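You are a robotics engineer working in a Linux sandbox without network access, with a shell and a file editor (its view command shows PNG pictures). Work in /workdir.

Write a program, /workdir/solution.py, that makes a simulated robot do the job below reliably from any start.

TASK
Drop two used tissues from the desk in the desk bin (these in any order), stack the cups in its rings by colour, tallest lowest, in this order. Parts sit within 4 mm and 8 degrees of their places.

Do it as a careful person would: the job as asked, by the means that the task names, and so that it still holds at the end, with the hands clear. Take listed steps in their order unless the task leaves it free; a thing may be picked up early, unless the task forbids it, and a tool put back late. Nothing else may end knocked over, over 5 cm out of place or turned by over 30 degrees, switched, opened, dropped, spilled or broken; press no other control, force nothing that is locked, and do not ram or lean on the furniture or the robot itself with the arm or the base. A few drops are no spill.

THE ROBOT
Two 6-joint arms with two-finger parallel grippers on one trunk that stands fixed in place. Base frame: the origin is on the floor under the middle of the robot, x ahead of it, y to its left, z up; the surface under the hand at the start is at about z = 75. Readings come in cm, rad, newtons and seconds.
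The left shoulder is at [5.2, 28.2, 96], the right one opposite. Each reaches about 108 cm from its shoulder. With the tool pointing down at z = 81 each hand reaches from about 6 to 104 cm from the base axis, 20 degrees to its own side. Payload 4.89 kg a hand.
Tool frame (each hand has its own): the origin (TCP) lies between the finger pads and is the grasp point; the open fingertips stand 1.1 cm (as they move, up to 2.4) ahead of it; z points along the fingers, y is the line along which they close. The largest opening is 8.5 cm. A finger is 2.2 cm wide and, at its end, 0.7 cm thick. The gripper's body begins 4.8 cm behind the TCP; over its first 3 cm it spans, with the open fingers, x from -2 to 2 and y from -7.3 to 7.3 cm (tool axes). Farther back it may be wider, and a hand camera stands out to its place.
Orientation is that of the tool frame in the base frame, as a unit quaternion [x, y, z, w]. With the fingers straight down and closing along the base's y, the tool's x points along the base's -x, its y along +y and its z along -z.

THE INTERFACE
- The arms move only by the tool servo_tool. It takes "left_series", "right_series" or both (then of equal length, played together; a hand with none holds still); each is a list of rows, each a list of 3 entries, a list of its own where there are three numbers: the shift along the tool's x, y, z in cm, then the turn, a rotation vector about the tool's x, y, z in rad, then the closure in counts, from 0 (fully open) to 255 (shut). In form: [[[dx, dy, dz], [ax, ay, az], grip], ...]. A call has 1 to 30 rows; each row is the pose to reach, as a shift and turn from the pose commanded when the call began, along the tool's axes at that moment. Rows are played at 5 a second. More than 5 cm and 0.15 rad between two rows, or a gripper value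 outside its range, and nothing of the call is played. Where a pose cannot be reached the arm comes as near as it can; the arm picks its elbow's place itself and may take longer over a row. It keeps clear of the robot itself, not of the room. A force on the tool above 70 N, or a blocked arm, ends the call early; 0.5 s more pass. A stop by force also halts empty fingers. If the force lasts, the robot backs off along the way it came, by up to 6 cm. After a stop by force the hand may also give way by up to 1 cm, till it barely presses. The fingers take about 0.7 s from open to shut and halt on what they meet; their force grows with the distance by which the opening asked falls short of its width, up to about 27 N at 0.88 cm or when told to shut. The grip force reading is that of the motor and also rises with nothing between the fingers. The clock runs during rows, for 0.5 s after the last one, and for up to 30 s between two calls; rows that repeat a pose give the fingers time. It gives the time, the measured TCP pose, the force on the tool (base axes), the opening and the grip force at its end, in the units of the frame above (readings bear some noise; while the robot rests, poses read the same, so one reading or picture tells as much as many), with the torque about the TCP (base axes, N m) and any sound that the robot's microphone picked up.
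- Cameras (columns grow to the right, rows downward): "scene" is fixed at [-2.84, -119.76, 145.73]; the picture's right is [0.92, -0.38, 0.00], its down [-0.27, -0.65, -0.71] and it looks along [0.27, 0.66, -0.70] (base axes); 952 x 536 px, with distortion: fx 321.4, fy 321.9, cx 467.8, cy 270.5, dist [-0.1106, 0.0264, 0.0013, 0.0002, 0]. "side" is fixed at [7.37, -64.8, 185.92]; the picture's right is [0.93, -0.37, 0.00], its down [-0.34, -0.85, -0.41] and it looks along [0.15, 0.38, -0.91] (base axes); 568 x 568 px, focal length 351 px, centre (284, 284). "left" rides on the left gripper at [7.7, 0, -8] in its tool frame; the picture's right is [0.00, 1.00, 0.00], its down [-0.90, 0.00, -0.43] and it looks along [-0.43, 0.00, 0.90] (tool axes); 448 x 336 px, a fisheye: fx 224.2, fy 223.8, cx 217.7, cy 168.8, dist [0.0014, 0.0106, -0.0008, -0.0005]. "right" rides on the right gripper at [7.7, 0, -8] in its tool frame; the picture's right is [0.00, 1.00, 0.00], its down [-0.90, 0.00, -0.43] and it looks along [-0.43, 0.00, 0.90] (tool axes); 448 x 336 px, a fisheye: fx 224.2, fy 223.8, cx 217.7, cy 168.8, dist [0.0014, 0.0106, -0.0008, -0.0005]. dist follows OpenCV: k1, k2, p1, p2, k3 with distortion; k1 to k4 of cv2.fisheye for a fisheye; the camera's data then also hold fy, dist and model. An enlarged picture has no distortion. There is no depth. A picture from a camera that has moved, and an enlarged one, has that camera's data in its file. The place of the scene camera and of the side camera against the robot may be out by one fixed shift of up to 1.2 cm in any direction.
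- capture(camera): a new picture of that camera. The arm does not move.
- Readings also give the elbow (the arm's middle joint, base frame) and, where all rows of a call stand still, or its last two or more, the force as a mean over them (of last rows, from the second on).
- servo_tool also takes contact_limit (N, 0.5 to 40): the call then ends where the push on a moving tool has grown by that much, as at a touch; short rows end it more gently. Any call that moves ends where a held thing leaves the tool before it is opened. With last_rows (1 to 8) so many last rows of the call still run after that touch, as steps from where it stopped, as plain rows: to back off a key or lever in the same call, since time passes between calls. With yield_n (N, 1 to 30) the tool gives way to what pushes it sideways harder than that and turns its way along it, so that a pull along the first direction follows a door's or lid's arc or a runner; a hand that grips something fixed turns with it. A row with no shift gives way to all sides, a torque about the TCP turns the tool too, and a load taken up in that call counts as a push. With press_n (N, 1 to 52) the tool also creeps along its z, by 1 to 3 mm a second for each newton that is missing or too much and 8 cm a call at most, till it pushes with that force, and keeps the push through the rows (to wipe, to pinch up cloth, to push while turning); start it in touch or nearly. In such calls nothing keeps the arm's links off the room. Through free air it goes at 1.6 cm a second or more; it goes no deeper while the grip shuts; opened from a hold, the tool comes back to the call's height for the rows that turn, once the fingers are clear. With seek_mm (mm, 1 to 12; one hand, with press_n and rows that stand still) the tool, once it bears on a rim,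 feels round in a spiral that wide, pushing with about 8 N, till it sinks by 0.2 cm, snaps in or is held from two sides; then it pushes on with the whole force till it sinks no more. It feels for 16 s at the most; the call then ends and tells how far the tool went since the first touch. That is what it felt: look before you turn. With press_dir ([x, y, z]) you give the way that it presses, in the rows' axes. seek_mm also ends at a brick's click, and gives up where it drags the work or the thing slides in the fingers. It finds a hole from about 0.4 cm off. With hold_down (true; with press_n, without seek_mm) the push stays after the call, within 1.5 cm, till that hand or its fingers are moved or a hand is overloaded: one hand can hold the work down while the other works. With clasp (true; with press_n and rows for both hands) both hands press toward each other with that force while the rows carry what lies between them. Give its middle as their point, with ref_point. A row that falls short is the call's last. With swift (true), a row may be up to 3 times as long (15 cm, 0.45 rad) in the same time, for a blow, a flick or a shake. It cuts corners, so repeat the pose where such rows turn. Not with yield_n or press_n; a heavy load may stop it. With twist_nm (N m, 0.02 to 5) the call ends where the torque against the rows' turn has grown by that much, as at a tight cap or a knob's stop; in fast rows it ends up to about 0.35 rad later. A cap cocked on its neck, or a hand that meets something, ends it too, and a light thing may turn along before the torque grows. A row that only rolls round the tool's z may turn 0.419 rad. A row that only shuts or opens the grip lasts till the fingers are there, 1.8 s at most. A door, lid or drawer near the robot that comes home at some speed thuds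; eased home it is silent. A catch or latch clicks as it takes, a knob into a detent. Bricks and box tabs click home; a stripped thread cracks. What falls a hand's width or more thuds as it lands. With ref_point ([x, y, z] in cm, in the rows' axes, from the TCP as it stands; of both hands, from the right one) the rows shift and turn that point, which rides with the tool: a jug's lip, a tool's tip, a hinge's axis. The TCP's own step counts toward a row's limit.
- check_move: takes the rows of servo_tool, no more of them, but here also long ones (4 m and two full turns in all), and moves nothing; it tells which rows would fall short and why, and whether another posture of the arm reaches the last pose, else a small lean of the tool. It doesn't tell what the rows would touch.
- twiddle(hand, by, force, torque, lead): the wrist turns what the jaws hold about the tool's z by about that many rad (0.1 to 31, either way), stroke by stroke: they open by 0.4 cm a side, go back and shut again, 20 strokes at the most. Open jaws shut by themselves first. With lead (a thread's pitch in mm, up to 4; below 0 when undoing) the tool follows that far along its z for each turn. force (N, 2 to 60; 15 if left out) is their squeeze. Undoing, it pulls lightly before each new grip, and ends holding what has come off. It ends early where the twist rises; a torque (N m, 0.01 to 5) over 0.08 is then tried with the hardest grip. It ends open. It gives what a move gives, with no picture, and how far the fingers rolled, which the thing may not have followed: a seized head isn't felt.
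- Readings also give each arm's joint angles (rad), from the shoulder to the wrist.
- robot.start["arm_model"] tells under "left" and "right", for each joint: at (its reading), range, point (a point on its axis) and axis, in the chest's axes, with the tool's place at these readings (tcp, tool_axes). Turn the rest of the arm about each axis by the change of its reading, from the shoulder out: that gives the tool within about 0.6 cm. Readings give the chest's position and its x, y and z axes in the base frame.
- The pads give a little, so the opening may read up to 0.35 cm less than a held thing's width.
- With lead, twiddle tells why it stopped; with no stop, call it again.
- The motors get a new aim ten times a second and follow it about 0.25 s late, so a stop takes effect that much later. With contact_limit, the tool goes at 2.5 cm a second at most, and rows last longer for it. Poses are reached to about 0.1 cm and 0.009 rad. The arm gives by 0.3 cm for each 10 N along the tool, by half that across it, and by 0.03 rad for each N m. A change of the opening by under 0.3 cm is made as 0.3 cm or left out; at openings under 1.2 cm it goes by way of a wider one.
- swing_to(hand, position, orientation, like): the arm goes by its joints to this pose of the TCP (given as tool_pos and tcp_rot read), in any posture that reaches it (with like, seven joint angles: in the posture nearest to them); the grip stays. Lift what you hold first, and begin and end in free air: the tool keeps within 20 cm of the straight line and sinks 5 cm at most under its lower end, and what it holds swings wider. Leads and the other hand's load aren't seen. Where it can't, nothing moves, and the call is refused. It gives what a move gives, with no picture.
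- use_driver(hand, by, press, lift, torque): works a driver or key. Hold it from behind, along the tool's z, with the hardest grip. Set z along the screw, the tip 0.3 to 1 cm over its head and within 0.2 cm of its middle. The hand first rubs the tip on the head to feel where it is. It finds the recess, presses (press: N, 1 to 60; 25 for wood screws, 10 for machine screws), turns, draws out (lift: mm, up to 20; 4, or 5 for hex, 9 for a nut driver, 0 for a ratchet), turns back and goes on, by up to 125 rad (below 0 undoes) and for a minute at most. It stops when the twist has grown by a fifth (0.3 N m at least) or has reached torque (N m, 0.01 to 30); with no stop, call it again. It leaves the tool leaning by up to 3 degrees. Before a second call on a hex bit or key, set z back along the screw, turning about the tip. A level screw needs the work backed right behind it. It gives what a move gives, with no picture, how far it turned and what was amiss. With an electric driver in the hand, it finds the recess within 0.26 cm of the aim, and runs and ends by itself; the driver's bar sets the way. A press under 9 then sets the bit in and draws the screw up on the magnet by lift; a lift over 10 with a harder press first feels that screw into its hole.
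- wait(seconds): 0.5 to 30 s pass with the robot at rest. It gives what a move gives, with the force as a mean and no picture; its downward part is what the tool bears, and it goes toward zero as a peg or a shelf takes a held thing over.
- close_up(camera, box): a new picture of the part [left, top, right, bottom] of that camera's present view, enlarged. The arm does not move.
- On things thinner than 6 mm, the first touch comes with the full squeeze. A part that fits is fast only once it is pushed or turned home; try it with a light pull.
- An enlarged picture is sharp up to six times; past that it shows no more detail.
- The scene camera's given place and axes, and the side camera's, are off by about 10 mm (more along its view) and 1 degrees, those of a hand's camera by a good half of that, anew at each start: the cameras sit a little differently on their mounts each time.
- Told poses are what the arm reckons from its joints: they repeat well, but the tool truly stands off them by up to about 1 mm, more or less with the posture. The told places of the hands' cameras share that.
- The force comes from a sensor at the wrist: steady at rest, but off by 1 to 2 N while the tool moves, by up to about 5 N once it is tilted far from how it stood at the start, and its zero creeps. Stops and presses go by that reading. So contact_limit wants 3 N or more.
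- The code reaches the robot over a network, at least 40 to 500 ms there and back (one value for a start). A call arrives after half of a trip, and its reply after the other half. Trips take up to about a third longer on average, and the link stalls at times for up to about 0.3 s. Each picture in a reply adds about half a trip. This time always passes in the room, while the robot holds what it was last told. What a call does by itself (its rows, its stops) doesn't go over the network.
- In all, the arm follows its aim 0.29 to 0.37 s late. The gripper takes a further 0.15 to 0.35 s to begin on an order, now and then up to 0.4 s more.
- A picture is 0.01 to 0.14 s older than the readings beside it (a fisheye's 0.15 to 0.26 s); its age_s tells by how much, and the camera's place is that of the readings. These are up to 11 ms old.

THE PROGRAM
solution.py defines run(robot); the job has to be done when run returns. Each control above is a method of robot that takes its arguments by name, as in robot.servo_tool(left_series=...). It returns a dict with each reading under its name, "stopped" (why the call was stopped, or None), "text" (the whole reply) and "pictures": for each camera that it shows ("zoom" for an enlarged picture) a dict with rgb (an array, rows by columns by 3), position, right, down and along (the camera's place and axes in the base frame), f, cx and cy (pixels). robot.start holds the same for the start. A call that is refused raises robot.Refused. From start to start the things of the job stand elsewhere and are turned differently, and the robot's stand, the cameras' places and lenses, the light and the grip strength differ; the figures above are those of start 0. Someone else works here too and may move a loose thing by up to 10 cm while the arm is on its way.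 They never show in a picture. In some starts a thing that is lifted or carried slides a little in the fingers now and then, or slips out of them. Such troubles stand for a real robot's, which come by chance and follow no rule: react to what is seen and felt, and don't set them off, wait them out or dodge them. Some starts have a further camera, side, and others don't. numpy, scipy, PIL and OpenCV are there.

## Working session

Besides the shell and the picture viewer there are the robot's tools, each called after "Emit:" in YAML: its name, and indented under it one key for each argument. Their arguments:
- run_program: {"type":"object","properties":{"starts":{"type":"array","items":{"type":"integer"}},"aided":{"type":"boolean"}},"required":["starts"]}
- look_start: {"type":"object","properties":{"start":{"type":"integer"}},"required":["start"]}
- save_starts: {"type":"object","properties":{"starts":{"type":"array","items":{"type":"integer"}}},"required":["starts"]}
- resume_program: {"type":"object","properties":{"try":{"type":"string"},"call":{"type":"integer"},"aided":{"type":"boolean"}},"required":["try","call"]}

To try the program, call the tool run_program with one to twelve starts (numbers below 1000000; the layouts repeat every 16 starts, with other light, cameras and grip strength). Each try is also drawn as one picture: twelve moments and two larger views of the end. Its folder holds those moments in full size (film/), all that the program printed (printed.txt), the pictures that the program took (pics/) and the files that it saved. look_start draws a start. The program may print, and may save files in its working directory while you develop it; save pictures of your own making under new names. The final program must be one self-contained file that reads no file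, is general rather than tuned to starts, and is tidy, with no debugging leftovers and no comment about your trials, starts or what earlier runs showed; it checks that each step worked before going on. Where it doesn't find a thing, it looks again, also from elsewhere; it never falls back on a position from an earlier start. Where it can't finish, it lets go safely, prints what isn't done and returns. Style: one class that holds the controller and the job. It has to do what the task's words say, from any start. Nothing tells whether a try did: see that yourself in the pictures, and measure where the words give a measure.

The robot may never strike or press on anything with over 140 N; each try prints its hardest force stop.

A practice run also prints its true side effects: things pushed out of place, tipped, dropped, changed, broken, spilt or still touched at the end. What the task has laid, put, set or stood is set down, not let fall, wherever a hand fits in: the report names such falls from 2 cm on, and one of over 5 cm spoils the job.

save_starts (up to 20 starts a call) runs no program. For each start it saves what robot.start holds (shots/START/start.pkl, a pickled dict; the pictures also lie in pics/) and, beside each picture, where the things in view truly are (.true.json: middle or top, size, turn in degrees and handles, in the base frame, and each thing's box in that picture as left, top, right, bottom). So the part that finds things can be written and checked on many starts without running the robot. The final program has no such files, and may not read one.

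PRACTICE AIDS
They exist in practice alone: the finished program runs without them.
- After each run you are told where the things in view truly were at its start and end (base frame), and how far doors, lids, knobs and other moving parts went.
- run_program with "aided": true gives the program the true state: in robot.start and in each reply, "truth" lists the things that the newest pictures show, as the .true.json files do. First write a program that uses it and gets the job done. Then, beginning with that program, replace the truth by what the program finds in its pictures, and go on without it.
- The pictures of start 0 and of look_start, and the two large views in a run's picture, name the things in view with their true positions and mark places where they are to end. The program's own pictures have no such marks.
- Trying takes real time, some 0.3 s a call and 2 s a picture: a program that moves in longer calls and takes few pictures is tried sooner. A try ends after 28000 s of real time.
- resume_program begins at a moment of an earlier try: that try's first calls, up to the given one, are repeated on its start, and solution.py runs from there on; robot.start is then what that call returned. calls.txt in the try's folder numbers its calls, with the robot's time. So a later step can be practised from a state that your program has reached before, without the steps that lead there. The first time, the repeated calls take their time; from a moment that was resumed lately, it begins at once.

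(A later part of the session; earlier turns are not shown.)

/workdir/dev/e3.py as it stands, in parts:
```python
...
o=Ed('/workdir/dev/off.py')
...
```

```bash
cd /workdir; grep -c "come to rest" runs/*/log.txt | grep -v ":0"; sed -n 128,156p runs/053_start110/calls.txt | tr '\n' ';'; python3 - <<'E'
import cv2,numpy as np
L=[(110,135),(110,140),(110,146),(110,151),(110,156),(110,162),(118,145),(118,149),(118,155),(118,160),(118,163),(118,165)]
ims=[]
for n,k in L:
    im=cv2.imread(f'/workdir/runs/053_start{n}/pics/{k}_right.png'); im=cv2.resize(im,(360,270)); cv2.putText(im,f'{n}:{k}',(5,260),0,.7,(0,255,255),2); ims.append(im)
cv2.imwrite('/workdir/dev/o.png',np.vstack([np.hstack(ims[i:i+4]) for i in (0,4,8)]))
E
```

```text
runs/024_start28/log.txt:1
runs/042_start61/log.txt:1
runs/043_start70/log.txt:1
128 233.2 s servo_tool;129 234.8 s servo_tool;130 234.9 s capture;131 235.1 s check_move;132 236.2 s servo_tool;133 237.8 s servo_tool;134 239.4 s servo_tool;135 239.4 s capture;136 242.7 s servo_tool;137 242.7 s capture;138 245.4 s servo_tool;139 245.5 s capture;140 246.8 s servo_tool;141 248.2 s servo_tool;142 249.3 s wait;143 250.3 s wait;144 251.4 s wait;145 252.4 s wait;146 253.5 s wait;147 254.6 s wait;148 255.6 s wait;149 256.7 s wait;150 257.7 s wait;151 258.8 s wait;152 260.6 s servo_tool;153 262.5 s servo_tool;154 265.1 s servo_tool;155 265.2 s capture;156 267.3 s servo_tool;
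```

View /workdir/dev/o.png

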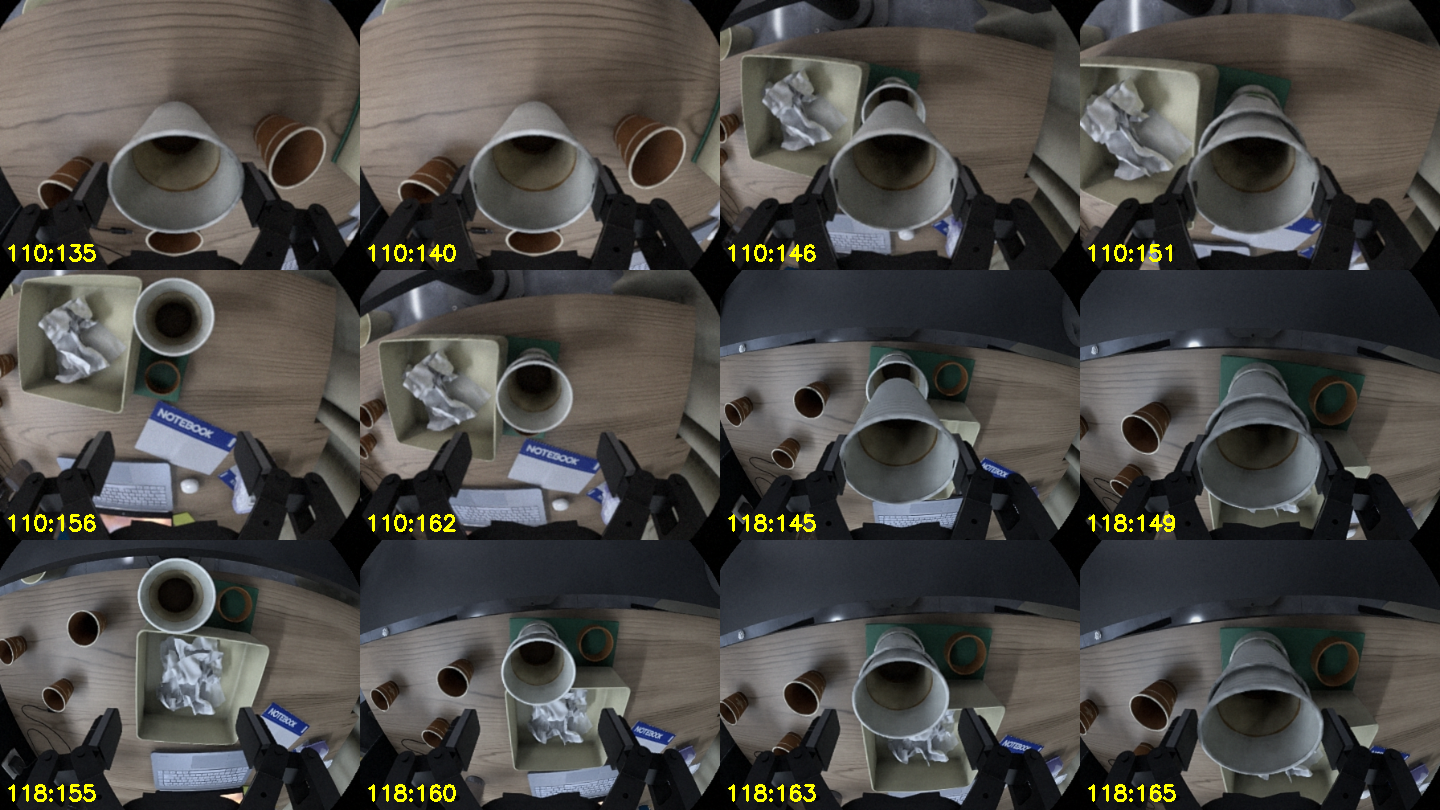

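```bash
cd /workdir; python3 - <<'E'
import cv2,numpy as np
L=[(110,k) for k in (225,231,233,235,240,245,249,254,257,262,264,266,272,276,280,286,291,293,295,301,304,311,313,319,321,325,327,329,331,334)]
ims=[]
for n,k in L:
    im=cv2.imread(f'/workdir/runs/053_start{n}/pics/{k}_right.png'); im=cv2.resize(im,(260,195)); cv2.putText(im,f'{k}',(5,188),0,.6,(0,255,255),2); ims.append(im)
cv2.imwrite('/workdir/dev/o.png',np.vstack([np.hstack(ims[i:i+6]) for i in range(0,30,6)]))
E
```

```text
(no output)
```

View /workdir/dev/o.png

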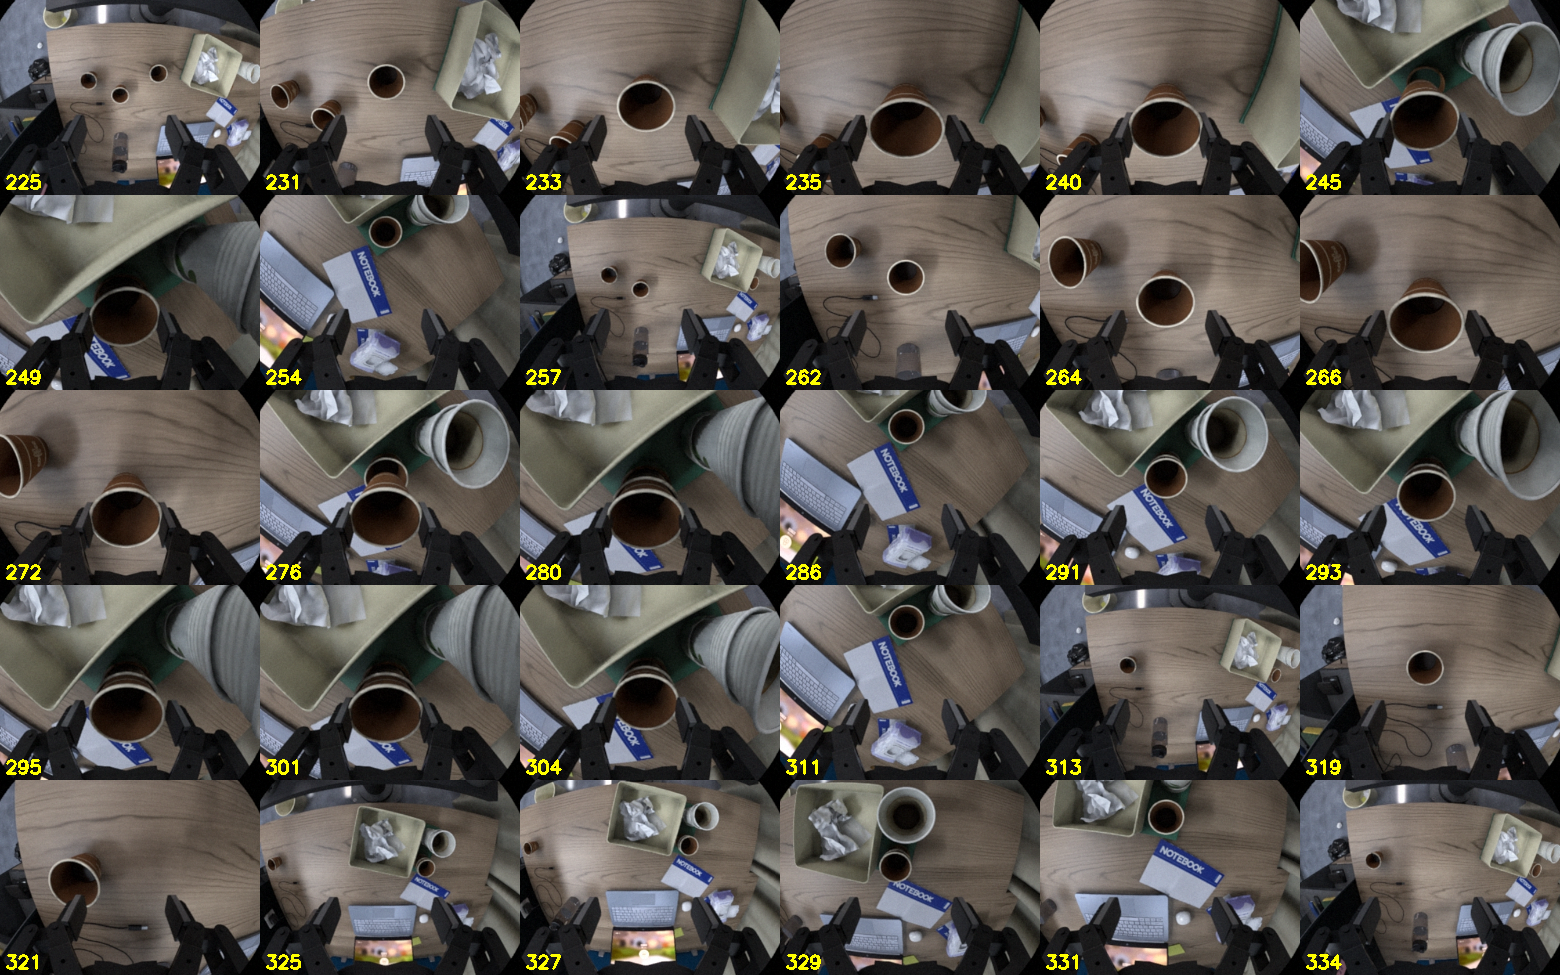

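```bash
cd /workdir; python3 - <<'E'
import cv2,numpy as np
L=[(110,k) for k in (164,166,184,186,188,190,192,198,200,202,208,212,216,219,221,223,225,231)]
ims=[]
for n,k in L:
    im=cv2.imread(f'/workdir/runs/053_start{n}/pics/{k}_right.png'); im=cv2.resize(im,(260,195)); cv2.putText(im,f'{k}',(5,188),0,.6,(0,255,255),2); ims.append(im)
cv2.imwrite('/workdir/dev/o.png',np.vstack([np.hstack(ims[i:i+6]) for i in range(0,18,6)]))
E
```

```text
(no output)
```

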